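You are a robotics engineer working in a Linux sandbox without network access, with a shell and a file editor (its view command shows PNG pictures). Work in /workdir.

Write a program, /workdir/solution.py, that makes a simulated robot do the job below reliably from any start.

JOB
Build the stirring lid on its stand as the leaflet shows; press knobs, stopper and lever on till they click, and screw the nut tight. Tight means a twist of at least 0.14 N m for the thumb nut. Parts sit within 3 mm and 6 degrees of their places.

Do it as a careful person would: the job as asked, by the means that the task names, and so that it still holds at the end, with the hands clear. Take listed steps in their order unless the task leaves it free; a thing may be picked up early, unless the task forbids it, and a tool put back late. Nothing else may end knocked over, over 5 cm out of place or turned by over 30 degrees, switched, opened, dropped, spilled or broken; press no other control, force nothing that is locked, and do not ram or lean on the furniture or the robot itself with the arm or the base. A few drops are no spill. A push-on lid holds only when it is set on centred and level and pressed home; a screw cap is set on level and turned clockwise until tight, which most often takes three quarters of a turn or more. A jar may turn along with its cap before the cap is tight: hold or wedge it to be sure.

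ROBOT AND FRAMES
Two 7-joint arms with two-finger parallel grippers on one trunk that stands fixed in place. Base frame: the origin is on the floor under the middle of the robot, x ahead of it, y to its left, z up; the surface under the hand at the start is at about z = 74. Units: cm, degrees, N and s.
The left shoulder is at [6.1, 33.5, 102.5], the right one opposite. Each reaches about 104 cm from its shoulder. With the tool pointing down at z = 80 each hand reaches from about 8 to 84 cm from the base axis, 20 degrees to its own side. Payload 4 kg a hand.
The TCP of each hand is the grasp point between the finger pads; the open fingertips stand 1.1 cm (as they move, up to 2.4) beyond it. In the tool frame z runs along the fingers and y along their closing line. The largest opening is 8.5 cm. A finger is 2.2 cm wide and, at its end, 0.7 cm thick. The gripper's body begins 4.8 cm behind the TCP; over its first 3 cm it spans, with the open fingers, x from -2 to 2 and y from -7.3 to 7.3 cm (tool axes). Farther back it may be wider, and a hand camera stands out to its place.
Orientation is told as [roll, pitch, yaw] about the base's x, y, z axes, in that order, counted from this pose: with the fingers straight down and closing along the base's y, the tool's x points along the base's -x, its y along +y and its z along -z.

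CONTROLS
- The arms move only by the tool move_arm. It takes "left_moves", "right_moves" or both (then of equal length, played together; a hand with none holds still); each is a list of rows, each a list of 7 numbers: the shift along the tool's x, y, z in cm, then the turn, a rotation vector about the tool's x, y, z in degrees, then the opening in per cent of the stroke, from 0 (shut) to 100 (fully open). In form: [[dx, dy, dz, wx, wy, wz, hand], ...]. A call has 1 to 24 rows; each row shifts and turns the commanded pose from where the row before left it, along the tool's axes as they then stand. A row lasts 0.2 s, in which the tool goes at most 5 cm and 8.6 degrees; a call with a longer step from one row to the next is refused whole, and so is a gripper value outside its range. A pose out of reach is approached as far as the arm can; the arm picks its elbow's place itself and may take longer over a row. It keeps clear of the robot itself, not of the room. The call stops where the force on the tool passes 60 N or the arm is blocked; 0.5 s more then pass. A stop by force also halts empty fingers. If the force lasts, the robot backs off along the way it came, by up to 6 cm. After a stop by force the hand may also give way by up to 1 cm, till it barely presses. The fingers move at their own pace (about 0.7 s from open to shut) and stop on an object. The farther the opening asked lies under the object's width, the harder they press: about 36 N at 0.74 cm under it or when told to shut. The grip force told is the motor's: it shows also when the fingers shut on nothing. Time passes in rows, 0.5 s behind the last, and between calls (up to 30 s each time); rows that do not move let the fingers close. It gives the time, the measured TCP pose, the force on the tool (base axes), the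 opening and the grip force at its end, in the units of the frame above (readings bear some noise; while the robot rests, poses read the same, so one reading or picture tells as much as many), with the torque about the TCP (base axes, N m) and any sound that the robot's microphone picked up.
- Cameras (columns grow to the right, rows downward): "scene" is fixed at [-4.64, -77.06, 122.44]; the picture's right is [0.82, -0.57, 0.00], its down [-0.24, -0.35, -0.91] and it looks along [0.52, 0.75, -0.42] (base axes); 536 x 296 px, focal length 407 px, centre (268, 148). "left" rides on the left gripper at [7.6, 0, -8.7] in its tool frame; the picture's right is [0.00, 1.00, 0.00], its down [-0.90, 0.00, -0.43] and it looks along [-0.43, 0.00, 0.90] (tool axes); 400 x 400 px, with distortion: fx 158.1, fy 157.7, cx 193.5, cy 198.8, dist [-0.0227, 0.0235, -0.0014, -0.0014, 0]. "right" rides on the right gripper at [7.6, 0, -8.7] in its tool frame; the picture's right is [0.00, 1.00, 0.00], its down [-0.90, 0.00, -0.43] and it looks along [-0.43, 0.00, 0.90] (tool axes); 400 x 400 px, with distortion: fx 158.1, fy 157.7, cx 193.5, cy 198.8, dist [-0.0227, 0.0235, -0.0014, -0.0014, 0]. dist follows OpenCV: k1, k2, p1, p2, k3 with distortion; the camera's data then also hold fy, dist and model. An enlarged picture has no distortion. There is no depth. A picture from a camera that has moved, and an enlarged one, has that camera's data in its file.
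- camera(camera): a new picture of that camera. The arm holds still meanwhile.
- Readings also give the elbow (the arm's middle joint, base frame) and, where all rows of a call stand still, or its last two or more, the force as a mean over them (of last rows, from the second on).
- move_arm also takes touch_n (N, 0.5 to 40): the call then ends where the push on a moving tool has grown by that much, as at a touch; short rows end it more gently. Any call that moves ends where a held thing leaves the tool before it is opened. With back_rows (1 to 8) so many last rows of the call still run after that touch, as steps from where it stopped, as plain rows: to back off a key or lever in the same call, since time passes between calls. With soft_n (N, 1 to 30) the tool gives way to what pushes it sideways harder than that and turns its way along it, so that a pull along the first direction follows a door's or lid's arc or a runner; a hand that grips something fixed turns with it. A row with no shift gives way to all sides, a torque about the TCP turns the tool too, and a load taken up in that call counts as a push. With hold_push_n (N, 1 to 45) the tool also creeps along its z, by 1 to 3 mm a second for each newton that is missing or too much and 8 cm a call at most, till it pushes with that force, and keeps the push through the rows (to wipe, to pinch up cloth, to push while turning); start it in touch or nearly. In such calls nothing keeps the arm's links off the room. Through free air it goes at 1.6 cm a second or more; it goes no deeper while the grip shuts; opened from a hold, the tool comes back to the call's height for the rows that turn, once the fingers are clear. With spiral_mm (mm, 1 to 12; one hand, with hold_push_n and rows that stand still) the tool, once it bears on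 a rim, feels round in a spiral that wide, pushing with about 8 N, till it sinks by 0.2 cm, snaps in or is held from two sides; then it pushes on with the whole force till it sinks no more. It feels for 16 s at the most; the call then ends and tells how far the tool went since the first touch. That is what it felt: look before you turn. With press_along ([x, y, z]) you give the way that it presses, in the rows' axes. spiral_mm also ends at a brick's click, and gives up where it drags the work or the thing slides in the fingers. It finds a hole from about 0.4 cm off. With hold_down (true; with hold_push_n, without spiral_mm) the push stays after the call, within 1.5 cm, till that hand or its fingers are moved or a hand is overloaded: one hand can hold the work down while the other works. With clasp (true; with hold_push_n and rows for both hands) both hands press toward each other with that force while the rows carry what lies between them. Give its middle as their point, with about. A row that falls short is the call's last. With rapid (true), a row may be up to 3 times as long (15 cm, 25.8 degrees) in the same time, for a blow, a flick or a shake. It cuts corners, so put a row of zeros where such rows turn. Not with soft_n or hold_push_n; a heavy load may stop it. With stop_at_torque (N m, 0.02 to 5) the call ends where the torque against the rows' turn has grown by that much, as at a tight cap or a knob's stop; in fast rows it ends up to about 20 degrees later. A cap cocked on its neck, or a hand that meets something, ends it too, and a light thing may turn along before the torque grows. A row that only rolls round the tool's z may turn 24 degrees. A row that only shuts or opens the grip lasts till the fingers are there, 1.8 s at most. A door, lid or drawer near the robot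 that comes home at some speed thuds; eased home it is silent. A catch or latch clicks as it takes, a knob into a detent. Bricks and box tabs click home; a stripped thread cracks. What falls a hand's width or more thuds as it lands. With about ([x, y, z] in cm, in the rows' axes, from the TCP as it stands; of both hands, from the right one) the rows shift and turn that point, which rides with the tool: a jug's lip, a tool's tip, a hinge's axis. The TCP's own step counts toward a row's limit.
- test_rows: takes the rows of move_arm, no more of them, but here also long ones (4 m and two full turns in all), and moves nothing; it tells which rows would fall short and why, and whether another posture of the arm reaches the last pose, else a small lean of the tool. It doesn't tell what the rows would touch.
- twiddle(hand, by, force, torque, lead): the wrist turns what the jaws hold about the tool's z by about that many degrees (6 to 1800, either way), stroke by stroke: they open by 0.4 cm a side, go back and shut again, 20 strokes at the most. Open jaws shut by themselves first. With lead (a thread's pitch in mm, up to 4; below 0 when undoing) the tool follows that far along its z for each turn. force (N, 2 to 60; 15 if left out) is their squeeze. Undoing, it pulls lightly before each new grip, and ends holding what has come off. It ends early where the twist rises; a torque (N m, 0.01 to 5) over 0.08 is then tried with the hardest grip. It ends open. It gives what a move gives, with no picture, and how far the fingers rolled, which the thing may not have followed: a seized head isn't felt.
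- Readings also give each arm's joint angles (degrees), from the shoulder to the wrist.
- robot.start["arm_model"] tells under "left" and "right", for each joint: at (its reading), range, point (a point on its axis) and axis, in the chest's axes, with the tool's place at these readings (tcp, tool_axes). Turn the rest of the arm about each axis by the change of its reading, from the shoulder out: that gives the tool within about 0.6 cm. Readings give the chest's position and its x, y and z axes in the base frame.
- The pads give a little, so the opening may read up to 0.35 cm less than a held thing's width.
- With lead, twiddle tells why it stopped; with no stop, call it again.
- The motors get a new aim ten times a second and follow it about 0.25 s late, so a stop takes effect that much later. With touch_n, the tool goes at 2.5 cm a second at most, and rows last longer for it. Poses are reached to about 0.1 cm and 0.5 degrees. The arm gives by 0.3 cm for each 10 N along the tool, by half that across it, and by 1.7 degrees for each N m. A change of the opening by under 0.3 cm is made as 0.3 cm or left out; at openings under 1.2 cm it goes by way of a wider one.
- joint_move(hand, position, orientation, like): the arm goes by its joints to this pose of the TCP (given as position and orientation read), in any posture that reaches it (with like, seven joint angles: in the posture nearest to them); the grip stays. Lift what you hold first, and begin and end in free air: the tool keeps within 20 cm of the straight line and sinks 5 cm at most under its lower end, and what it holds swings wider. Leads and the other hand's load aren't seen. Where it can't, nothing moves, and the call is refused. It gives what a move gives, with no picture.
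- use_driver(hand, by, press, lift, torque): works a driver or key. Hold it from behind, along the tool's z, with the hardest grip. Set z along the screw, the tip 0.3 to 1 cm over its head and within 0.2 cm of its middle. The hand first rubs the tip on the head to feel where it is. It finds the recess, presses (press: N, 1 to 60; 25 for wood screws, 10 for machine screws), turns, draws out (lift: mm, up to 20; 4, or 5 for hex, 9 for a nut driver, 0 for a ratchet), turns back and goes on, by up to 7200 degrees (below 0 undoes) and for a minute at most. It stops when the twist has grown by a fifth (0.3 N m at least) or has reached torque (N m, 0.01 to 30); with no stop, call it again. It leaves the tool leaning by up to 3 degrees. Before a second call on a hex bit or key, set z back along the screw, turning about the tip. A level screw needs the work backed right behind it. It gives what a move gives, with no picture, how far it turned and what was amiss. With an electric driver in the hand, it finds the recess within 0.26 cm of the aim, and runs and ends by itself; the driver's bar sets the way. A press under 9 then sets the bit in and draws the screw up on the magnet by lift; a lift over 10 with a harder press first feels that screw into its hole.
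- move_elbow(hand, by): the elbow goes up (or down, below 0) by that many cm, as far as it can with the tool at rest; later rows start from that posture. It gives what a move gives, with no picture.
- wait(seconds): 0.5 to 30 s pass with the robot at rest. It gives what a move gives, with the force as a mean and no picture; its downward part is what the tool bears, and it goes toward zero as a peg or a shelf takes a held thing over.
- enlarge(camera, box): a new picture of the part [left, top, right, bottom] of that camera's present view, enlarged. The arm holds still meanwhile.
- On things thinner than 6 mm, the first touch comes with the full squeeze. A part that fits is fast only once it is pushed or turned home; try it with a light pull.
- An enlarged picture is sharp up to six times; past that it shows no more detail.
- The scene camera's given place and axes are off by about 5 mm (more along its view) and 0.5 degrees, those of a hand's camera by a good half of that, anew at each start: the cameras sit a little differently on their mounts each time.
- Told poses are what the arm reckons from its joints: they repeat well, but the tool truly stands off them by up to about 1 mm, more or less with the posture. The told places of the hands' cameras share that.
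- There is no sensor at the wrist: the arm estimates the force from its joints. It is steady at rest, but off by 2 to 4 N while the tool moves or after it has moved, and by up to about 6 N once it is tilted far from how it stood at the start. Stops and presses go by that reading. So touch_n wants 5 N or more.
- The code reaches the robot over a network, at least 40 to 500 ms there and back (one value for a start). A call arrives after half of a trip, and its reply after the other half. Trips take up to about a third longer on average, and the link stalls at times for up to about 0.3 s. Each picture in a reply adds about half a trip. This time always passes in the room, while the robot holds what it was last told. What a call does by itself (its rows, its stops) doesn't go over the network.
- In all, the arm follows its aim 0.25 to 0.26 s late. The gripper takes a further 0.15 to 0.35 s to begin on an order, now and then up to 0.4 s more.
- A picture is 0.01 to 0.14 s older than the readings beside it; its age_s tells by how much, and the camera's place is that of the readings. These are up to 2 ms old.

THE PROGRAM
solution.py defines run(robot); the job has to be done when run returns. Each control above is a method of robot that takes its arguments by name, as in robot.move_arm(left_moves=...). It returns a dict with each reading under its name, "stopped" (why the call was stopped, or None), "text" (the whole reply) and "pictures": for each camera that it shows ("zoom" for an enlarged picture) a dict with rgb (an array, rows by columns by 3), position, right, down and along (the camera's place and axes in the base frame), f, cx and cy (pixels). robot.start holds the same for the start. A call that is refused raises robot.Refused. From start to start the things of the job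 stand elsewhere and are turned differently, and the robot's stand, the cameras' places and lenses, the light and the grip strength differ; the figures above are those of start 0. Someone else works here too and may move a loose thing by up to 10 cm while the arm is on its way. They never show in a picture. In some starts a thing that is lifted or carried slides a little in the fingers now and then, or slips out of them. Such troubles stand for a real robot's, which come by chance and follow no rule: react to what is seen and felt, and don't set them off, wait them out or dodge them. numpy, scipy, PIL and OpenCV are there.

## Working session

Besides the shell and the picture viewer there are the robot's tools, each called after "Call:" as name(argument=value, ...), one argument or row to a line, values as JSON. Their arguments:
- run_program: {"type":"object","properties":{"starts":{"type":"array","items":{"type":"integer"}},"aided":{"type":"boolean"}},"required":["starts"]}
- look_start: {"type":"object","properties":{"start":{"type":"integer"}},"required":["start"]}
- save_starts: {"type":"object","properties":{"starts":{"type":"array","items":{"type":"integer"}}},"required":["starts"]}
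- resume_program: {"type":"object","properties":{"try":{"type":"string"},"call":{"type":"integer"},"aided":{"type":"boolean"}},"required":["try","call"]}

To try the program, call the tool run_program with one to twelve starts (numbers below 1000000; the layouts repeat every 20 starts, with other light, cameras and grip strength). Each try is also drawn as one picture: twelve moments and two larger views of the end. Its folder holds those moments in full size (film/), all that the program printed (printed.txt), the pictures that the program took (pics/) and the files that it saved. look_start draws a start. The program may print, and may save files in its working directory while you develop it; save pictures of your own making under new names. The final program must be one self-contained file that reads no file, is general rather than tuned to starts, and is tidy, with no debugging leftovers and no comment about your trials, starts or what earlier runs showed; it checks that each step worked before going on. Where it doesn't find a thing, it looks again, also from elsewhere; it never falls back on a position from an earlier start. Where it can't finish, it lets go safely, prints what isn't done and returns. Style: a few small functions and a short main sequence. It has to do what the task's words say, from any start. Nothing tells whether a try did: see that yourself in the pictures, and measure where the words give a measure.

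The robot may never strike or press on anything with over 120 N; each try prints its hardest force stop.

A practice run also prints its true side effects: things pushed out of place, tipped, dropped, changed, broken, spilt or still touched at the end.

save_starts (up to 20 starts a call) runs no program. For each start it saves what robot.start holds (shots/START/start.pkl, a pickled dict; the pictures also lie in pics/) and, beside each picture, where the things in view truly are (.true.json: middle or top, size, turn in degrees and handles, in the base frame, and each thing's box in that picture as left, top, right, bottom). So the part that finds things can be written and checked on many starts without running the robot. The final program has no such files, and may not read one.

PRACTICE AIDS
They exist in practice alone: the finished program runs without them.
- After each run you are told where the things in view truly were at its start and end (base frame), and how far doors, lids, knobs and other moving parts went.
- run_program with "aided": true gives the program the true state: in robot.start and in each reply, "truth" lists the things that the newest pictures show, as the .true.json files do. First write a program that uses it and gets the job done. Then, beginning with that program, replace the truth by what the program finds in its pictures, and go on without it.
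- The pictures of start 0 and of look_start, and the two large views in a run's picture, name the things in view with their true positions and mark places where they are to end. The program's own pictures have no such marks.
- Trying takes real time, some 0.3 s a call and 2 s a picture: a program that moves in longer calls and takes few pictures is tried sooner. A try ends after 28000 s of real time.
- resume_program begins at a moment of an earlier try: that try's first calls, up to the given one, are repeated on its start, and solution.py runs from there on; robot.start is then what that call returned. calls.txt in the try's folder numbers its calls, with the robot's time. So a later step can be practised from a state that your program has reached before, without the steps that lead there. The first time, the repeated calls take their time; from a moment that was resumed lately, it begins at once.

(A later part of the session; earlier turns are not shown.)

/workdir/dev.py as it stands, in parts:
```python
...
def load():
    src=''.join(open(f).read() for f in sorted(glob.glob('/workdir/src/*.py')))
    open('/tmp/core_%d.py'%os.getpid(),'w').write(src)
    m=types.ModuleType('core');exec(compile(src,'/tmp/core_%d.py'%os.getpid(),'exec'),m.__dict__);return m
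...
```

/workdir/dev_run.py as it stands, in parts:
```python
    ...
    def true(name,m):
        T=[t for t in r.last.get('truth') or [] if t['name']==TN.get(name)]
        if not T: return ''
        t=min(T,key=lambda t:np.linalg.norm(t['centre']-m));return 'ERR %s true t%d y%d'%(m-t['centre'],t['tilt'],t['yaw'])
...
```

```bash
cd /workdir && cat src/h_survey.py src/i_plan.py
```

```text
# --------------------------------------------------------------------------------------- surveying

# Places to search from: how far ahead of the stand, and how far to its left.
LOOKOUTS = [(-10, -16), (-10, -32), (-10, 16), (-10, 32), (-16, -8),
            (-4, -44), (-16, -44), (-16, 8), (-4, 44), (-4, -2)]
# Heights over the table at which a part may lie: on a board, on the lid, and on the tip of the shaft.
FLOORS = (1.0, 9.2, 13.8)


def camera_over(bench, x, y, height, yaw=0.0):
    """The pose of a hand, fingers down, that has its camera at a height over a spot of the table."""
    return shift(x, y, bench.table + height) @ turn(Z, yaw) @ DOWN @ shift(*-CAMERA[:3, 3])


def oblongs(view, colour, level, size):
    """Poses of the patches of a colour, at a height, that have about the size of an oblong."""
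    ticks = np.arange(15, 80, 0.25), np.arange(-70, 70, 0.25)
    grid = np.stack(np.meshgrid(*ticks, level, indexing="ij"), axis=-1)[:, :, 0]
    mask = (sample(view.likeness(colour), view.project(grid)) > 0.4) & view.shows(grid, through_fingers=True)
    mask = cv2.morphologyEx(mask.astype(np.uint8), cv2.MORPH_OPEN, np.ones((3, 3)))
    for gap in (1, 7):
        closed = cv2.morphologyEx(mask, cv2.MORPH_CLOSE, np.ones((gap, gap)))
        for contour in cv2.findContours(closed, cv2.RETR_EXTERNAL, cv2.CHAIN_APPROX_SIMPLE)[0]:
            middle, sides, yaw = cv2.minAreaRect(grid[contour[:, 0, 1], contour[:, 0, 0], :2].astype(np.float32))
            for quarter in range(4):
                if abs(np.roll(sides, quarter) - size).max() < 2.6:
                    yield shift(*middle) @ turn(Z, yaw + 90 * quarter)


def find_fixture(bench, kind, views, skew=180):
    """Finds the stand or a board by the slab that it has on the table, turned no more than so far."""
    slab = kind.shape.pieces[0]
    low, high = slab.corners.min(axis=0), slab.corners.max(axis=0)
    found = [(IDENTITY, 0.0)]
    for view in views:
        for pose in oblongs(view, slab.colour, bench.table + high[2], (high - low)[:2]):
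            pose = pose @ shift(*-(low + high)[:2] / 2, bench.table)
            if abs(heading(pose[:3, 0])) <= skew:
                found.append(fit(kind.shape, pose, views, np.multiply(SLIDING, 2), None, 1.5, bench.blockers()))
    pose, share = max(found, key=lambda pair: pair[1])
    if share > 0.45:
        bench.things.append(Thing(kind, pose))
    return share > 0.45


def find_leaflet(bench, views):
    """Finds the leaflet behind the stand, so that the hands keep off it."""
    behind = shift(*bench.one(STAND).pose[:3, 3]) @ shift(11.5)
    tries = [fit(LEAFLET.shape, behind @ shift(y=aside) @ turn(Z, yaw), views, (3, 3, 0.001, 0.01, 0.01, 8), reach=2.0)
             for aside in (-6, -3, 0, 3, 6) for yaw in (-5, 5)]
    bench.things = [thing for thing in bench.things if thing.kind is not LEAFLET]
    bench.things.append(Thing(LEAFLET, max(tries, key=lambda pair: pair[1])[0]))


def find_stand(bench):
    """Looks for the stand from one place after another."""
    for arm, x, y in zip(bench.arms * 2, (40, 40, 32, 32), (8, -5, 22, -20)):
        gets_to(bench, arm, camera_over(bench, x, y, 45))
        view = arm.panorama()
        if find_fixture(bench, STAND, [view]):
            return find_leaflet(bench, [view])
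    raise Trouble("the stand is not to be seen")


def fingertip_views(bench, arm):
    """Pictures of those fingertips that stand out against the bare table."""
    eye, found = (arm.pose @ CAMERA)[:3, 3], []
    for tip in apply(arm.pose, [(1, 4.5 * side, 0) for side in PAIR]):
        behind = eye + (tip - eye) * (bench.table - eye[2]) / (tip[2] - eye[2])
        ahead, aside, _ = behind - bench.one(STAND).pose[:3, 3]
        if -21 < ahead < 8 and abs(aside) > 13:
            found.append(arm.look(tip, 1))
    return found


def calibrate(bench, arm):
    """Finds how a camera sits on its hand, and its colour cast, from pictures of the stand and of the fingers."""
    stand = bench.one(STAND)
    target, views, tips = apply(stand.pose, [0, 0, 4]), [], []
    for yaw, *lean in ((0, 0, -0.5), (0, 0, 0.5), (45, -0.5, 0), (90, -0.3, 0), (165, 0.1, 0), (270, -0.3, 0.1)):
        pose = viewpoint(bench, arm, target, (*lean, 1), 25, yaw * arm.outward)
        if pose is not None and gets_to(bench, arm, pose):
            views.append(arm.look(target, 12))
            tips += fingertip_views(bench, arm)
    if len(views) < 3 or fit_mount(arm, stand, views, tips) < 0.3:
        raise Trouble(f"the {arm.side} camera does not make out the stand")


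def fit_mount(arm, stand, views, tips):
    """Lays the stand and the fingers on the pictures by moving the camera on its hand; gives the share that agrees."""
    first, step = stand.pose, np.zeros(15)
    plate = apply(first, [[(x, y, 1.0) for x in np.linspace(-6, 9, 12) for y in (-6, 6)]])
    colour = np.median(np.hstack([sample(view.smooth, view.project(plate)) for view in views])[0], axis=0)
    arm.balance = np.array([0.92, 1.0, 1.065]) * colour[1] / colour
    for extra, rise, reach in (([], 0.05, 1.2), ([], 0.05, 0.6), (tips, 0.15, 0.25), (tips, 0.15, 0.2)):
        def place(step):
            arm.skew = turn(step[12:])
            arm.mount = stepped(inverse(CAMERA) @ arm.skew @ CAMERA, step[:6])
            return [stepped(first, step[6:12])] * len(views) + [view.tool for view in extra]

        sightings = [(STAND.shape, view) for view in views] + [(fingers(view.width), view) for view in extra]
        spread = (0.25, 0.25, 0.4, 0.3, 0.3, 0.3, 1, 1, rise, 0.01, 0.01, 5, 0.15, 0.15, 0.4)
        step, share = adjust(sightings, place, spread, reach, step=step)
    stand.pose = place(step)[0]
    return share


def overlook(bench, arm, offsets, height):
    """Panoramas of an arm's side of the table, from places ahead of the stand and outward of it."""
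    views, (x, y) = [], bench.one(STAND).pose[:2, 3]
    for ahead, outward in offsets:
        for yaw in (0, 15, -15, 30, -30):
            pose = camera_over(bench, x + ahead, y + outward * arm.outward, height, yaw)
            if arm.posture(pose) and bench.headroom(arm, [pose])[0] > 1.5 and gets_to(bench, arm, pose):
                views.append(arm.panorama())
                break
    return views


def taken(bench, kind, point):
    """Whether a point is off the table, or filled by the leaflet or a known part; the link may lie round a part."""
    behind = apply(inverse(bench.one(LEAFLET).pose), point)
    if behind[0] < -42 or abs(behind[1]) > 58 or behind[0] > (0.5 * behind[2] if abs(behind[1]) < 22 else 12):
        return True
    parts = bench.loose() + [thing for thing in bench.around(*bench.all(PADDLE)) if thing.fitted]
    return kind is not LINK and any(piece.holds(apply(inverse(thing.pose), point), 0.3)
                                    for thing in parts for piece in thing.shape.pieces)


def sightings(bench, kind, views, floor):
    """Yields the pose and the share of each likely sight of a kind of part that lies about as high as a floor."""
    rise, blockers = kind.shape.patch * Z, bench.blockers(*bench.all(SMALL_BOARD), *bench.all(LARGE_BOARD))
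    level = floor + kind.shape.middle[2] + rise[2]
    spots = [(point, point - rise) for point in candidates(kind, views, level, blockers)]
    if kind is PADDLE:
        in_holder = [apply(board.pose, (*PADDLE_HOLDER, 8.0)) for board in bench.all(LARGE_BOARD)]
        spots = [(point, point) for point in in_holder + candidates(kind, views, floor, blockers)[:4]] + spots
    for point, middle in itertools.islice((spot for spot in spots if not taken(bench, kind, spot[0])), 8):
        seeing = sorted((view for view in views if view.shows(point[None])[0]),
                        key=lambda view: angle(view.camera[:3, 3] - point, Z))
        if seeing:
            yield recognise(kind, middle, seeing[:2], bench.relief(), bench.blockers())


def take_stock(bench, views, kinds, floor):
    """Looks through panoramas for the parts whose places are not known."""
    for kind in kinds:
        wanted, doubtful = [thing for thing in bench.all(kind) if thing.pose is None], []
        for pose, share in sightings(bench, kind, views, floor) if wanted else ():
            if share < 0.55:
                doubtful.append((pose, share))
            elif not taken(bench, kind, apply(pose, kind.shape.middle)):
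                wanted.pop().pose = pose
            if not wanted:
                break
        for pose, share in sorted(doubtful, key=lambda pair: -pair[1]):
            if wanted and share > 0.3 and not taken(bench, kind, apply(pose, kind.shape.middle)):
                wanted.pop().pose = pose


def overview(bench, arm):
    """Panoramas of all that lies on an arm's side of the stand, from higher up on the side of the large parts."""
    return overlook(bench, arm, ((-10, 16), (-10, 32)), 35 + 5 * arm.outward)


def survey(bench):
    """Finds the stand, sets the cameras right by it, and finds the boards, the leaflet and the parts."""
    find_stand(bench)
    views = []
    for arm, board in zip(bench.arms, (LARGE_BOARD, SMALL_BOARD)):
        calibrate(bench, arm)
        bench.table = bench.one(STAND).pose[2, 3]
        side = overview(bench, arm)
        if not find_fixture(bench, board, side, 45):
            find_fixture(bench, board, overlook(bench, arm, ((-14, 22), (-4, 28)), 45), 45)
        views += side
    find_leaflet(bench, views)
    bench.things += [Thing(seat.kind) for seat in SEATS]
    bench.unseen = 0.0
    take_stock(bench, views, PLAINEST_FIRST, bench.table + FLOORS[0])


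def restock(bench):
    """Looks over the table again for loose parts that have been moved."""
    views = [view for arm in bench.arms for view in overview(bench, arm)]
    doubted = {thing: thing.pose for thing in bench.loose()
               if fit(thing.shape, thing.pose, views, SLIDING, blockers=bench.blockers(thing))[1] < 0.3}
    for thing in doubted:
        thing.pose = None
    take_stock(bench, views, PLAINEST_FIRST, bench.table + FLOORS[0])
    for thing, pose in doubted.items():
        if thing.pose is None and not taken(bench, thing.kind, apply(pose, thing.shape.middle)):
            thing.pose = pose


def search(bench, thing):
    """Looks for a part near where it was, all over the table and on the stand; yields whenever it seems found."""
    x, y = bench.one(STAND).pose[:2, 3]
    near = [] if thing.pose is None else [(min(thing.middle[0] - x - 4, -4), thing.middle[1] - y)]
    for ahead, aside in near + LOOKOUTS:
        thing.pose = None
        for arm in sorted(bench.arms, key=lambda arm: -arm.outward * (y + aside)):
            views = overlook(bench, arm, [(ahead, (aside + side) * arm.outward) for side in (-6, 6)], 32)
            if len(views) == 2:
                for floor in FLOORS if abs(aside) < 8 else FLOORS[:1]:
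                    take_stock(bench, views, [thing.kind], bench.table + floor)
                break
        if thing.pose is not None:
            yield
    thing.pose = None


def look_round(bench, arm, thing):
    """Close pictures of a part from several sides; none if the hand does not get to two of them."""
    radius, span = thing.shape.radius + 2.0, 17 + thing.shape.radius
    views = look_from(bench, arm, thing.middle, radius, [(-0.1, 0.6, 1), (-0.55, 0, 1), (-0.1, -0.6, 1)], span)
    if len(views) < 2:
        views += look_from(bench, arm, thing.middle, radius, [(0, 0, 1), (0.4, 0, 1)], span)
    return views if len(views) > 1 else []


def examine(bench, arm, thing):
    """Finds just how a loose part lies; tells whether it is still there."""
    kind, views = thing.kind, look_round(bench, arm, thing)
    if not views:
        return False
    pose, share = recognise(kind, thing.middle, views, bench.relief(thing), bench.blockers(thing))
    if share < (0.58 if kind is LID else 0.35):
        return False
    thing.pose = pose
    if kind.hole and not hole_is_down(bench, arm, thing, views):
        thing.pose = pose @ kind.flip
    return True


def hole_is_down(bench, arm, thing, views):
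    """Looks at the ends of a part until it is plain whether the hole is in the end taken for its underside."""
    axis = unit(thing.pose[:3, 2] * [1, 1, 0])
    for side, veer in itertools.product((0, 25, -25), (0, 180)):
        evidence = hole_shows(thing.kind, thing.pose, views, bench.blockers(thing))
        if abs(evidence) > 0.1:
            break
        views = views + look_from(bench, arm, thing.middle, 2.0, [apply(turn(Z, side + veer), axis) + 0.9 * Z], 18)
    return evidence > 0


# --------------------------------------------------------------------------------------- planning

Reach = collections.namedtuple("Reach", "cost part opening")
Plan = collections.namedtuple("Plan", "cost arm grasp width start end play", defaults=[0.45])


@functools.cache
def grasps(kind):
    """All ways to lay the pads on a kind of part: poses of the tool in its frame, widths, and how poor each hold is."""
    grid = np.array(list(itertools.product((-0.8, -0.4, 0, 0.4, 0.8), repeat=3)))
    depths = [*np.arange(-0.3, 0.75, 0.1), 0.14, 1.0, 1.5]
    beyond, aside = np.array(list(itertools.product(depths, np.arange(-0.9, 1, 0.15)))).T
    tools, widths, costs = [], [], []
    for (middle, axis, width, half), side, pitch in itertools.product(kind.grips, (0, 180), range(0, 360, 15)):
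        facing = shift(*middle) @ swing(Y, axis) @ turn(Z, side) @ turn(Y, pitch)
        patch = (grid * half) @ facing[:3, :3]
        inside = np.minimum(1.1 - abs(patch[:, :1] - aside), beyond - patch[:, 2:])
        covered, deepest = np.mean(inside > 0, axis=0), inside.max(axis=0)
        cost = 2 * (1 - covered) + 1.5 * np.clip(0.7 - deepest, 0, None) + 0.4 * abs(aside) + 0.05 * beyond
        good = (covered > 0.35) & (deepest > 0.28)
        moved = np.repeat(facing[None], good.sum(), axis=0)
        moved[:, :3, 3] = apply(facing, np.column_stack([aside, 0 * aside, beyond - fingertip(width)])[good])
        tools.append(moved)
        widths.append(np.full(len(moved), width))
        off_best = 0.8 * (width != kind.grips[0][2]) + 0.3 * np.linalg.norm(np.subtract(middle, kind.grips[0][0]))
        costs.append(cost[good] + off_best)
    return np.concatenate(tools), np.concatenate(widths), np.concatenate(costs)


def openings(kind, grasp, width):
    """The openings from which the hand can close on a part and meet it nowhere else, each with a penalty."""
    points = apply(inverse(grasp), np.vstack([kind.shape.corners, kind.shape.skin]))
    points[:, 1] = abs(points[:, 1])
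    for opening, penalty in ((width + 1.2, 0.0), (max(width + 0.6, 1.4), 0.5)):
        boxes = np.vstack([*hand_boxes(width + 0.25), *hand_boxes(opening)])
        if not ((points[:, None] > boxes[:, 0] - 0.07) & (points[:, None] < boxes[:, 1] + 0.07)).all(axis=2).any():
            yield opening, penalty


def tilt_costs(parts, tools, limit, scale, steepest):
    """For each grasp on each pose of a part: the cost of the hand's lean, and of the slope along which it closes."""
    ups = parts[:, 2, :3].T
    tilt, slope = np.degrees(np.arccos(np.clip(-tools[:, :3, 2] @ ups, -1, 1))), abs(tools[:, :3, 1] @ ups)
    return np.where((tilt < limit) & (slope < steepest), (tilt / scale) ** 2 + 8 * slope, np.inf)


def clear_reaches(relief, kind, parts, costs, grasp, width, own=None):
    """Those poses of a part in which the hand has room to close on it, the cheapest first.

    For a low part the fingertips, whose corners are rounded, may at a price come all but down on the top it lies on.
    The part's `own` relief keeps them from coming down on an overhang of it.
    """
    parts, costs = parts[np.isfinite(costs)], costs[np.isfinite(costs)]
    tools, found = parts @ grasp, []
    under = relief.gaps(tools, hand_points(width)[0], Relief.EXACT)
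    least = np.tile([0.1, 0.3, 0.5], (len(tools), 1))
    if kind in LOW_PARTS:
        least[:, 0] = 0.03 - 0.5 * (abs(tools[:, 2, 0]) + abs(tools[:, 2, 2]) - 1)
    for opening, penalty in openings(kind, grasp, width) if (under > least[:, 0]).any() else ():
        hand, clear = hand_points(round(opening, 1)), under > least[:, 0]
        for points, margin, gap in zip(hand, (Relief.TIGHT, Relief.EASY, Relief.EASY), least.T):
            clear[clear] = relief.gaps(tools[clear], points, margin) > gap[clear]
        if own:
            clear[clear] = own.gaps(tools[clear], hand[0], Relief.EXACT) > 0
        narrow = clear.copy()
        narrow[clear] = relief.gaps(tools[clear], hand[2], Relief.LOOSE) < 0.8
        clear[narrow] = relief.gaps(tools[narrow], hand_points(round(opening, 1), 0.7)[2], Relief.EASY) > 0.5
        cramped = sum(relief.gaps(tools[clear], hand[0], margin) < 0.1 for margin in (Relief.EASY, Relief.LOOSE))
        totals = (costs + penalty + 3.0 * (under < 0.1) + 6.0 * narrow)[clear] + np.array([0, 0.15, 1.2])[cramped]
        found += [Reach(cost, part, opening) for cost, part in zip(totals, parts[clear])]
    return sorted(found, key=lambda reach: reach.cost)


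def handiest(arm, reaches, grasp, lift, known):
    """The reach that suits an arm best, with the cost of its posture added, and more if it cannot rise freely."""
    best = Reach(np.inf, None, None)
    for reach in reaches:
        if reach.cost >= best.cost:
            break
        tool = reach.part @ grasp
        key = (arm.side, *np.rint(tool[:3, :3] * 20).flat, *np.rint(tool[:3, 3] / 2))
        if key not in known:
            postures = [arm.posture(tool), arm.posture(raised(tool, lift))]
            known[key] = 0.4 * max(posture[1] for posture in postures) if all(postures) else np.inf
            known[key] += 2.0 * (all(postures) and not arm.posture(raised(tool, lift + 6)))
        best = min(best, reach._replace(cost=reach.cost + known[key]), key=lambda reach: reach.cost)
    return best


def plan_move(bench, thing, goals, lean, lift, centred=False, stand_in=None):
    """The best way to take a part to one of some poses, with the hand leaning no more than so far there, or None."""
    kind, pose, relief = (stand_in or thing).kind, (stand_in or thing).pose, bench.relief(thing)
    tools, widths, costs = grasps(kind)
    if centred:
        costs = np.where(np.linalg.norm(tools[:, :2, 3], axis=1) < 0.01, costs, np.inf)
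    if kind.round and abs(pose[2, 2]) < 0.999:
        pose = pose @ turn(Z, heading(pose[2, :2]))
    starts, ends = pose @ kind.symmetries, np.concatenate([goal @ kind.symmetries for goal in goals])
    axes = tools[:, :3, :3].round(3).reshape(-1, 9)
    _, first, facing = np.unique(axes, axis=0, return_index=True, return_inverse=True)
    taking = tilt_costs(starts, tools[first], 68, 45, 0.22 if kind.round else 0.5)
    leaving = tilt_costs(ends, tools[first], lean, 0.6 * lean, 0.22)
    bounds = costs + (taking.min(axis=1) + leaving.min(axis=1))[facing]
    best, known, patience, own = Plan(np.inf, *[None] * 5), {}, 80, Relief([thing], 0.0)
    for n in np.argsort(bounds):
        if bounds[n] >= best.cost or patience == 0:
            break
        takes = clear_reaches(relief, kind, starts, taking[facing[n]], tools[n], widths[n], own)
        leaves = takes and clear_reaches(relief, kind, ends, leaving[facing[n]], tools[n], widths[n])
        for arm in bench.arms if leaves else ():
            start, end = handiest(arm, takes, tools[n], 4.0, known), handiest(arm, leaves, tools[n], lift, known)
            if costs[n] + start.cost + end.cost < best.cost:
                best = Plan(costs[n] + start.cost + end.cost, arm, tools[n], widths[n], start, end)
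        patience -= bool(leaves and best.arm)
    return best if best.arm else None


def plan_seating(bench, thing, seat):
    """A way to take a part as it lies straight to its seat, or None; the nut is held on the hand's own axis."""
    lean = {NUT: 5, PADDLE: 48}.get(thing.kind, 22)
    return plan_move(bench, thing, [bench.seat_pose(seat)], lean, seat.lead + 2.5, centred=thing.kind is NUT)


def free_spots(bench, thing):
    """Places on the bare table in front of the stand with the most room round them."""
    nearest = min(-13.5, -8.0 - thing.shape.radius)
    spots = bench.one(STAND).pose[:3, 3] + [(ahead, aside, 0) for ahead in (nearest, -17) for aside in (0, 4, -4, 8)]
    round_about = np.array([(x, y, 0) for x in np.arange(-5, 5.1) for y in np.arange(-5, 5.1)])
    filled = bench.relief(thing).height(spots[:, None] + round_about, Relief.LOOSE) > bench.table + 0.3
    room = np.where(filled, np.linalg.norm(round_about, axis=1), 5.0).min(axis=1).clip(None, 5.0)
    return spots[np.argsort(-room, kind="stable")[:3]]


def stances(kind):
    """Groups of ways to set a part down, the handiest first: upright, or else with its top toward the robot."""
    lengthwise, any_way = (0, 30, 150, 180, 210, 330), range(0, 360, 30)
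    for tilt in (tilt for tilt in kind.stands if tilt[2, 2] > 0.5):
        for yaws in ([[0] if tilt[2, 2] > 0.99 else any_way] if kind.round else [lengthwise, any_way]):
            yield [turn(Z, yaw) @ tilt for yaw in yaws]
    for yaws in ((165, 180, 195), any_way):
        yield [turn(Z, yaw - heading(tilt[:3, 2])) @ tilt for tilt in kind.stands if tilt[2, 2] < 0.5 for yaw in yaws]


def plan_regrasp(bench, thing):
    """A way to set a part down on the bare table for a better hold, or None."""
    kind, spots = thing.kind, free_spots(bench, thing)
    for turns, spot in itertools.product(filter(None, stances(kind)), spots):
        goals = [placed(pose, spot - foot(kind.shape, pose)) for pose in turns]
        plan = plan_move(bench, thing, goals, 68, 3.0)
        if plan:
            return plan
    return None


def plan_rough(bench, thing):
    """A way to pinch a part anyhow and bring it into the open, where it lies too cramped for a proper hold."""
    base = foot(thing.shape, thing.pose)
    corners = apply(thing.pose, thing.shape.corners) - base
    radius, height = np.linalg.norm(corners[:, :2], axis=1).max(), corners[:, 2].max()
    lump = Thing(turned(thing.kind.name, [rod("white", radius, 0, height)], 2 * radius, (0, height)), shift(*base))
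    goals = [shift(*spot) for spot in free_spots(bench, thing)]
    plan = radius < 3.6 and plan_move(bench, thing, goals, 40, 3.0, stand_in=lump)
    if not plan:
        raise Trouble(f"the {thing.kind.name} lies where it cannot be taken")
    own = inverse(plan.start.part) @ thing.pose
    return plan._replace(grasp=inverse(own) @ plan.grasp, play=2 * radius - 0.5,
                         start=plan.start._replace(part=thing.pose), end=plan.end._replace(part=plan.end.part @ own))
```

```bash
cd /workdir && cat src/j_work.py
```

```text
# --------------------------------------------------------------------------------------- handling

def lower(arm, goal, pace=0.25):
    """Goes down to a pose unless something is touched first; gives how far above it the hand is."""
    arm.move(goal, pace=pace, touch_n=6.0)
    return arm.pose[2, 3] - goal[2, 3]


def press(arm, force, **options):
    """Bears straight down with a force."""
    arm.rows(np.zeros((3, 6)), hold_push_n=force, press_along=(-Z @ arm.pose[:3, :3]).tolist(), **options)


def locate(bench, thing):
    """Makes sure of where and how a loose part lies, and looks for it if it is gone."""
    def made_out():
        return any(examine(bench, arm, thing) for arm in bench.arms[::1 if thing.middle[1] > 0 else -1])

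    if (thing.pose is None or not made_out()) and not any(made_out() for _ in search(bench, thing)):
        raise Trouble(f"the {thing.kind.name} is not to be seen")


def glance(bench, arm, thing, pose):
    """Where a part that should be at a pose is seen from where the hand is, and how well."""
    view = arm.look(apply(pose, thing.shape.middle), thing.shape.radius + 1.0)
    seen, share = refit(thing.shape, pose, [view], SLIDING, blockers=bench.blockers(thing))
    return thing.kind.nearest(seen, pose), share


def apart(thing, a, b):
    """How far a part's middle moves from one pose to another."""
    return np.linalg.norm(apply(a, thing.shape.middle) - apply(b, thing.shape.middle))


def close_on(bench, thing, plan):
    """Closes the fingers on a part, after a last look at it from just above."""
    arm, name = plan.arm, thing.kind.name
    arm.grip(plan.start.opening)
    travel(bench, arm, raised(plan.start.part @ plan.grasp, 4.0))
    seen, share = glance(bench, arm, thing, plan.start.part)
    if share < 0.3 or apart(thing, seen, plan.start.part) > 0.5:
        raise Trouble(f"the {name} is not where it was")
    tool = seen @ plan.grasp
    arm.move(raised(tool, 2.5))
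    short = lower(arm, tool)
    if short > 0.3:
        arm.move(raised(tool, 4.0))
        arm.shunned.append(tool)
        raise Trouble(f"the fingers met something beside the {name}")
    if short > 0.12:
        arm.move(raised(tool, short + 0.1))
    arm.grip(plan.width - 0.3 if thing.kind is SEAL else 0)
    ahead, _, deeper = difference(arm.pose, tool)[:3]
    arm.held, arm.hold, arm.gripped = thing, shift(ahead, 0, deeper) @ inverse(plan.grasp), arm.width
    thing.pose = None
    if not -plan.play < arm.width - plan.width < 0.25:
        let_go(arm, plan.start.opening)
        arm.shunned.append(tool)
        raise Trouble(f"the {name} was not gripped as planned")


def take(bench, thing, plan):
    """Grips a part, lifts it, and makes sure of the hold."""
    close_on(bench, thing, plan)
    plan.arm.move(raised(plan.arm.pose, 3.5), pace=1.0)
    check_hold(plan.arm)


def seen_in_hand(kind, pose, view):
    """Where a part is in the fingers: as it was, unless the picture agrees clearly better with a slide or a turn."""
    across, middle = view.tool[:3, 1], apply(view.tool, [0, 0, fingertip(view.width) - 0.5])
    upward = unit(np.cross(across, middle - view.camera[:3, 3]))
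    pivot = frame(upward, across, np.cross(upward, across), middle)
    before = fit(kind.shape, pose, [view], (0.01, 0.05, 0.005, 0.05, 0.05, 0.05), pivot, 0.1)[1]
    tries = [(pose, max(0.45, before + 0.15)),
             refit(kind.shape, pose, [view], (0.5, 0.05, 0.005, 0.05, 0.2, 0.05), pivot)]
    if before < 0.6 and not kind.round:
        for axis, degrees in itertools.product((across, pose[:3, 2]), (-14, -7, 7, 14)):
            guess = about(middle, turn(axis, degrees)) @ pose
            tries.append(fit(kind.shape, guess, [view], (0.5, 0.05, 0.1, 3, 3, 3), pivot))
    return max(tries, key=lambda pair: pair[1])[0]


def check_hold(arm):
    """Makes sure that the part is still in the fingers, and of where it is there."""
    thing, pose = arm.held, arm.pose @ arm.hold
    if arm.lost_hold():
        raise Trouble(f"the {thing.kind.name} slipped out of the fingers")
    view = arm.look(apply(pose, thing.shape.middle), thing.shape.radius + 0.5)
    arm.hold = inverse(arm.pose) @ seen_in_hand(thing.kind, pose, view)


def let_go(arm, opening):
    """Opens the fingers and lifts them clear."""
    arm.release()
    arm.grip(opening)
    arm.move(raised(arm.pose, 4.0), pace=1.0)


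def set_down(bench, plan):
    """Sets the part in hand on the table as planned."""
    arm = plan.arm
    travel(bench, arm, raised(plan.end.part @ inverse(arm.hold), 3.0))
    check_hold(arm)
    tool = plan.end.part @ inverse(arm.hold)
    arm.move(raised(tool, 0.7))
    lower(arm, raised(tool, -0.15), pace=0.12)
    let_go(arm, plan.end.opening)


def put_away(bench, arm):
    """Sets down on the bare table what a hand holds, lying as it does in the fingers."""
    thing = arm.held
    lift = next(lift for lift in range(1, 60) if bench.headroom(arm, [raised(arm.pose, lift)])[0] > 1.0)
    arm.move(raised(arm.pose, lift), pace=0.5)
    outline = np.vstack([apply(arm.hold, thing.shape.corners), *hand_points(round(arm.width + 1.2, 1))])
    options = []
    for spot, yaw in itertools.product(free_spots(bench, thing), range(0, 360, 30)):
        tool = turn(Z, yaw) @ arm.pose
        tool = shift(*(spot - apply(tool @ arm.hold, thing.shape.middle))) @ tool
        lift = -bench.relief().gaps(tool[None], outline, Relief.EASY)[0]
        if arm.posture(raised(tool, lift)) and arm.posture(raised(tool, lift + 3)):
            options.append((lift + 0.1 * arm.posture(raised(tool, lift))[1], raised(tool, lift)))
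    if options:
        travel(bench, arm, raised(min(options, key=lambda option: option[0])[1], 3.0))
    lower(arm, raised(arm.pose, -3.15))
    let_go(arm, arm.width + 1.2)


def fetch(bench, thing, seat):
    """Takes a part so that it can go straight down on its seat, standing it up on the table first if need be."""
    for _ in range(6):
        plan = plan_seating(bench, thing, seat)
        if plan:
            take(bench, thing, plan)
            return plan
        plan = plan_regrasp(bench, thing) or plan_rough(bench, thing)
        take(bench, thing, plan)
        set_down(bench, plan)
        locate(bench, thing)
    raise Trouble(f"the {thing.kind.name} does not stay upright")


# --------------------------------------------------------------------------------------- building

TIGHT = 0.22
PITCH = 1.25


def sight_base(bench, arm, seat):
    """Looks at what a part goes on, and corrects its place."""
    base = bench.one(seat.base)
    view = arm.look(base.middle, base.shape.radius)
    pose, share = fit(base.shape, base.pose, [view], SLIDING, reach=0.3, blockers=bench.blockers(base))
    if share > 0.3:
        base.pose = pose


def level_with(pose, other):
    """A pose raised or lowered to the height of another."""
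    return raised(pose, other[2, 3] - pose[2, 3])


def feel_down(arm, goal, slack):
    """Goes down to a pose, feeling round for the way if stopped more than a slack above it; gives what is left."""
    short = lower(arm, goal, 0.15)
    if short > slack:
        press(arm, 8.0, spiral_mm=4.0)
        short = lower(arm, level_with(arm.pose, goal), 0.15)
    return short


def insert(bench, seat, plan):
    """Brings the part in hand over its seat and down on it; the nut only as far as it goes without turning."""
    arm = plan.arm
    spin = inverse(bench.seat_pose(seat)) @ plan.end.part

    def tool_at(height):
        return raised(bench.seat_pose(seat) @ spin @ inverse(arm.hold), height)

    travel(bench, arm, tool_at(seat.lead + 2.5))
    entered, arm.clicks = max(seat.lead - 0.8, 0.0), 0
    for ahead in (0.0, 0.18, -0.18, 0.0):
        for height in (seat.lead + 0.6, seat.lead + 0.3):
            sight_base(bench, arm, seat)
            check_hold(arm)
            arm.move(tool_at(height) @ shift(ahead))
        short = feel_down(arm, tool_at(entered) @ shift(ahead), 0.95 if seat.kind is NUT else 0.33)
        if short < 0.45 and seat.kind is not NUT:
            short = feel_down(arm, level_with(arm.pose, tool_at(0.0)), 0.45)
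        if short < (0.95 if seat.kind is NUT else 0.45) or (seat.click and arm.clicks):
            return
        arm.move(level_with(arm.pose, tool_at(seat.lead + 1.5)), pace=0.5)
    arm.shunned.append(tool_at(0.0))
    raise Trouble(f"the {seat.kind.name} does not go down on its seat")


def screw_down(arm):
    """Turns the nut until the wrist has twice felt it come up tight; tells whether it has."""
    tight = 0
    for _ in range(8):
        reply = arm.call("twiddle", hand=arm.side, by=720, force=15, torque=TIGHT, lead=PITCH)
        tight += "rose to the torque" in reply["text"]
        if tight == 2:
            break
    return tight == 2


def push_home(bench, arm, seat):
    """Presses a part that sits on its pin with the tips of the shut fingers, until it clicks."""
    opening, top = (0.7, 2.3) if seat.kind is LEVER else (0.0, 2 * seat.kind.shape.middle[2])
    tool = swing(arm.pose[:3, 2], -Z) @ arm.pose
    tool = placed(tool, apply(bench.seat_pose(seat), [0, 0, top + fingertip(opening)]))
    travel(bench, arm, raised(tool, 2.0))
    arm.grip(opening)
    lower(arm, raised(tool, -0.3), 0.15)
    for force in (32.0, 44.0):
        if not arm.clicks:
            press(arm, force)
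    arm.move(raised(tool, 3.0), pace=1.0)
    arm.grip(3.0)


def fasten(bench, seat, plan):
    """Screws or presses the part in hand home, as its kind wants, and lets go of it."""
    arm = plan.arm
    arm.release()
    tight = seat.kind is not NUT or screw_down(arm)
    if seat.click and seat.kind is not LEVER and not arm.clicks:
        press(arm, 21.0)
    let_go(arm, plan.end.opening)
    if not tight:
        raise Trouble("the thumb nut does not get tight")
    if seat.click and not arm.clicks:
        push_home(bench, arm, seat)


def seen_on_seat(bench, arm, thing, seat):
    """How well pictures from several sides show a part on its seat; not at all if it stands off it."""
    goal = bench.seat_pose(seat)
    views = look_round(bench, arm, Thing(thing.kind, goal))
    seen, share = fit(thing.shape, goal, views, blockers=bench.blockers(thing))
    return share * (apart(thing, seen, goal) < (0.3 if thing.kind is LID else 0.45) and angle(seen[:3, 2], Z) < 8)


def confirm(bench, arm, thing, seat):
    """Makes sure that a part is on its seat: by its click, by a glance or, in doubt, from several sides."""
    sight_base(bench, arm, seat)
    thing.pose = goal = bench.seat_pose(seat)
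    if seat.click and arm.clicks:
        return
    seen, share = glance(bench, arm, thing, goal)
    if (share < 0.5 or apart(thing, seen, goal) > 0.25) and seen_on_seat(bench, arm, thing, seat) < 0.25:
        raise Trouble(f"the {thing.kind.name} is not seen on its seat")
    if seat.click:
        print(f"No click was heard from the {thing.kind.name}, though it is down on its seat.")


def straighten(bench, kind):
    """Turns a part that is free to swivel on its pin back into line."""
    thing, goal = bench.one(kind), bench.seat_pose(next(seat for seat in SEATS if seat.kind is kind))
    for _ in range(5):
        views = look_round(bench, bench.arms[0], thing) or look_round(bench, bench.arms[1], thing)
        fits = [fit(thing.shape, goal @ turn(Z, yaw), views, SLIDING, blockers=bench.blockers(thing))
                for yaw in range(-90, 90, 10)]
        thing.pose = max(fits, key=lambda pair: pair[1])[0]
        askew = wrapped(heading(goal[:3, 0]) - heading(thing.pose[:3, 0]), 180)
        if abs(askew) < 2.5:
            return
        plan = plan_move(bench, thing, [goal], 22, 4.0)
        if not plan:
            break
        with contextlib.suppress(Trouble):
            close_on(bench, thing, plan)
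            plan.arm.release()
            plan.arm.move(about(goal[:3, 3], turn(Z, askew)) @ plan.arm.pose)
            let_go(plan.arm, plan.start.opening)
    print(f"The {kind.name} stands askew.")


def recover(bench):
    """Empties the hands, and takes what has fallen to lie on what was under it."""
    for arm in bench.arms:
        for _ in range(3):
            if arm.held and not arm.lost_hold():
                with contextlib.suppress(Trouble):
                    put_away(bench, arm)
        if arm.reading("grasp_force") > 0.5 or arm.held:
            arm.release()
            arm.grip(max(arm.width, arm.gripped) + 1.2)
    for thing in bench.loose():
        corners = apply(thing.pose, thing.shape.corners)
        floor = bench.relief(thing, *bench.all(PADDLE)).height(corners, Relief.EXACT)
        thing.pose = raised(thing.pose, -max((corners[:, 2] - floor).min(), 0.0))


def fell_home(bench, thing, seat):
    """Whether a part that was lost just over its seat has dropped right on it."""
    goal = bench.seat_pose(seat)
    over = thing.pose is not None and np.linalg.norm((thing.middle - apply(goal, thing.shape.middle))[:2]) < 1.5
    if over and seat.kind is not NUT and seen_on_seat(bench, bench.arms[0], thing, seat) > 0.35:
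        thing.pose = goal
    return thing.pose is goal


def mount(bench, thing, seat):
    """Brings a part to its seat and fastens it; one that is there already is not lifted again."""
    goal = bench.seat_pose(seat)
    askew = np.linalg.norm(difference(thing.kind.nearest(thing.pose, goal), goal)[3:])
    there = apart(thing, thing.pose, goal) < (0.65 if seat.kind is NUT else 0.3) and askew < 8
    if there and not seat.click and seat.kind is not NUT:
        return
    plan = there and plan_seating(bench, thing, seat)
    if plan:
        plan.arm.clicks = 0
        close_on(bench, thing, plan)
    else:
        plan = fetch(bench, thing, seat)
        insert(bench, seat, plan)
    fasten(bench, seat, plan)
    confirm(bench, plan.arm, thing, seat)


def install(bench, seat):
    """Mounts a part, beginning anew from wherever it lies if something goes wrong."""
    for arm in bench.arms:
        arm.shunned = []
    for attempt in range(8):
        thing = min((thing for thing in bench.all(seat.kind) if not thing.fitted),
                    key=lambda thing: np.inf if thing.pose is None else -thing.pose[2, 2])
        try:
            if attempt == 0:
                locate(bench, thing)
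            elif not fell_home(bench, thing, seat):
                restock(bench)
                locate(bench, thing)
            mount(bench, thing, seat)
        except Trouble as trouble:
            print(f"Trying again, as {trouble}.")
            recover(bench)
        else:
            thing.fitted = True
            return
    raise Trouble(f"the {seat.kind.name} does not get to its place")


def build(bench):
    """Goes through the leaflet's steps; the lever swivels until the link holds it, and the nut drags the bar round."""
    for seat in SEATS:
        install(bench, seat)
        if seat.kind is LEVER:
            straighten(bench, LEVER)
    straighten(bench, BAR)
    straighten(bench, LEVER)


def run(robot):
    bench = Bench(robot)
    try:
        survey(bench)
        build(bench)
    except Trouble as trouble:
        left = [thing.kind.name for thing in bench.things if thing.kind not in FIXTURES and not thing.fitted]
        print(f"Stopped, as {trouble}. Not fitted: {', '.join(left) or 'every part'}.")
    for arm in bench.arms:
        with contextlib.suppress(Trouble):
            park(bench, arm)
```

```bash
cd /workdir && cat near.py | head -40; python - <<'E'
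import json,glob
for s in (0,1,5):
    for f in glob.glob(f'shots/{s}/**/*.true.json',recursive=True)[:3]:
        d=json.load(open(f))
        items=d if isinstance(d,list) else d.get('things',d)
        for t in items:
            if 'link' in str(t)[:80]: print(s,f,t)
E
ls runs/048_start45 runs/048_start45/pics | head -20
```

```text
"""near.py run x y z lo hi [n] [radius]: crops round a point from a run's pictures"""
import sys,glob,json,os,numpy as np,cv2,dev
run=glob.glob('/workdir/runs/'+sys.argv[1]+'*')[0];p=np.array(sys.argv[2:5],float);lo,hi=map(int,sys.argv[5:7]);n=int((sys.argv+[8])[7]);R=float((sys.argv+[8,8])[8]);ims=[]
for f in sorted(glob.glob(run+'/pics/*_zoom.json'),key=lambda f:int(os.path.basename(f).split('_')[0])):
    k=int(os.path.basename(f).split('_')[0])
    if not lo<=k<=hi: continue
    c=json.load(open(f));q=np.array([c['right'],c['down'],c['along']])@(p-c['position'])
    if q[2]<1: continue
    u=c['f']*q[:2]/q[2]+[c['cx'],c['cy']];im=cv2.imread(f[:-4]+'png')[...,::-1];h=im.shape[0]
    if u.min()<.1*h or u.max()>.9*h: continue
    z=160/(R*c['f']/q[2]);o=cv2.warpAffine(im.copy(),np.column_stack([z*np.eye(2),160-z*u]),(320,320),flags=cv2.INTER_CUBIC);cv2.putText(o,str(k),(3,15),0,.5,(255,0,255),1);ims.append(o)
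print(len(ims));ims=[ims[i] for i in np.unique(np.linspace(0,len(ims)-1,n).astype(int))];dev.sheet(ims,4)
0 shots/0/pics/000_scene.true.json {'name': 'link frame', 'centre': [52.0, 37.8, 76.3], 'size': [10.0, 4.2, 0.7], 'yaw': -90.0, 'tilt': 0, 'foot_top_z': [76.0, 76.7], 'box': [203, 110, 220, 121]}
0 shots/0/pics/000_right.true.json {'name': 'link frame', 'centre': [52.0, 37.8, 76.3], 'size': [10.0, 4.2, 0.7], 'yaw': -90.0, 'tilt': 0, 'foot_top_z': [76.0, 76.7]}
0 shots/0/pics/000_left.true.json {'name': 'link frame', 'centre': [52.0, 37.8, 76.3], 'size': [10.0, 4.2, 0.7], 'yaw': -90.0, 'tilt': 0, 'foot_top_z': [76.0, 76.7], 'box': [281, 177, 321, 193]}
1 shots/1/pics/000_scene.true.json {'name': 'link frame', 'centre': [57.1, 36.9, 76.3], 'size': [10.0, 4.2, 0.7], 'yaw': -91.0, 'tilt': 0, 'foot_top_z': [76.0, 76.7], 'box': [316, 125, 329, 137]}
1 shots/1/pics/000_right.true.json {'name': 'link frame', 'centre': [57.1, 36.9, 76.3], 'size': [10.0, 4.2, 0.7], 'yaw': -91.0, 'tilt': 0, 'foot_top_z': [76.0, 76.7]}
1 shots/1/pics/000_left.true.json {'name': 'link frame', 'centre': [57.1, 36.9, 76.3], 'size': [10.0, 4.2, 0.7], 'yaw': -91.0, 'tilt': 0, 'foot_top_z': [76.0, 76.7], 'box': [293, 172, 341, 191]}
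5 shots/5/pics/000_scene.true.json {'name': 'link frame', 'centre': [46.0, 39.6, 76.3], 'size': [10.0, 4.2, 0.7], 'yaw': -89.0, 'tilt': 0, 'foot_top_z': [76.0, 76.7], 'box': [214, 114, 227, 125]}
5 shots/5/pics/000_right.true.json {'name': 'link frame', 'centre': [46.0, 39.6, 76.3], 'size': [10.0, 4.2, 0.7], 'yaw': -89.0, 'tilt': 0, 'foot_top_z': [76.0, 76.7]}
5 shots/5/pics/000_left.true.json {'name': 'link frame', 'centre': [46.0, 39.6, 76.3], 'size': [10.0, 4.2, 0.7], 'yaw': -89.0, 'tilt': 0, 'foot_top_z': [76.0, 76.7], 'box': [304, 154, 352, 174]}
runs/048_start45:
calls.txt
film
film.png
pics
printed.txt
solution.py

runs/048_start45/pics:
000_left.json
000_left.png
000_right.json
000_right.png
000_scene.json
000_scene.png
003_zoom.json
003_zoom.png
005_zoom.json
005_zoom.png
006_zoom.json
```

```bash
cd /workdir && python near.py 048_start45 46.0 39.6 76.3 500 800 8 6
```

```text
1
```

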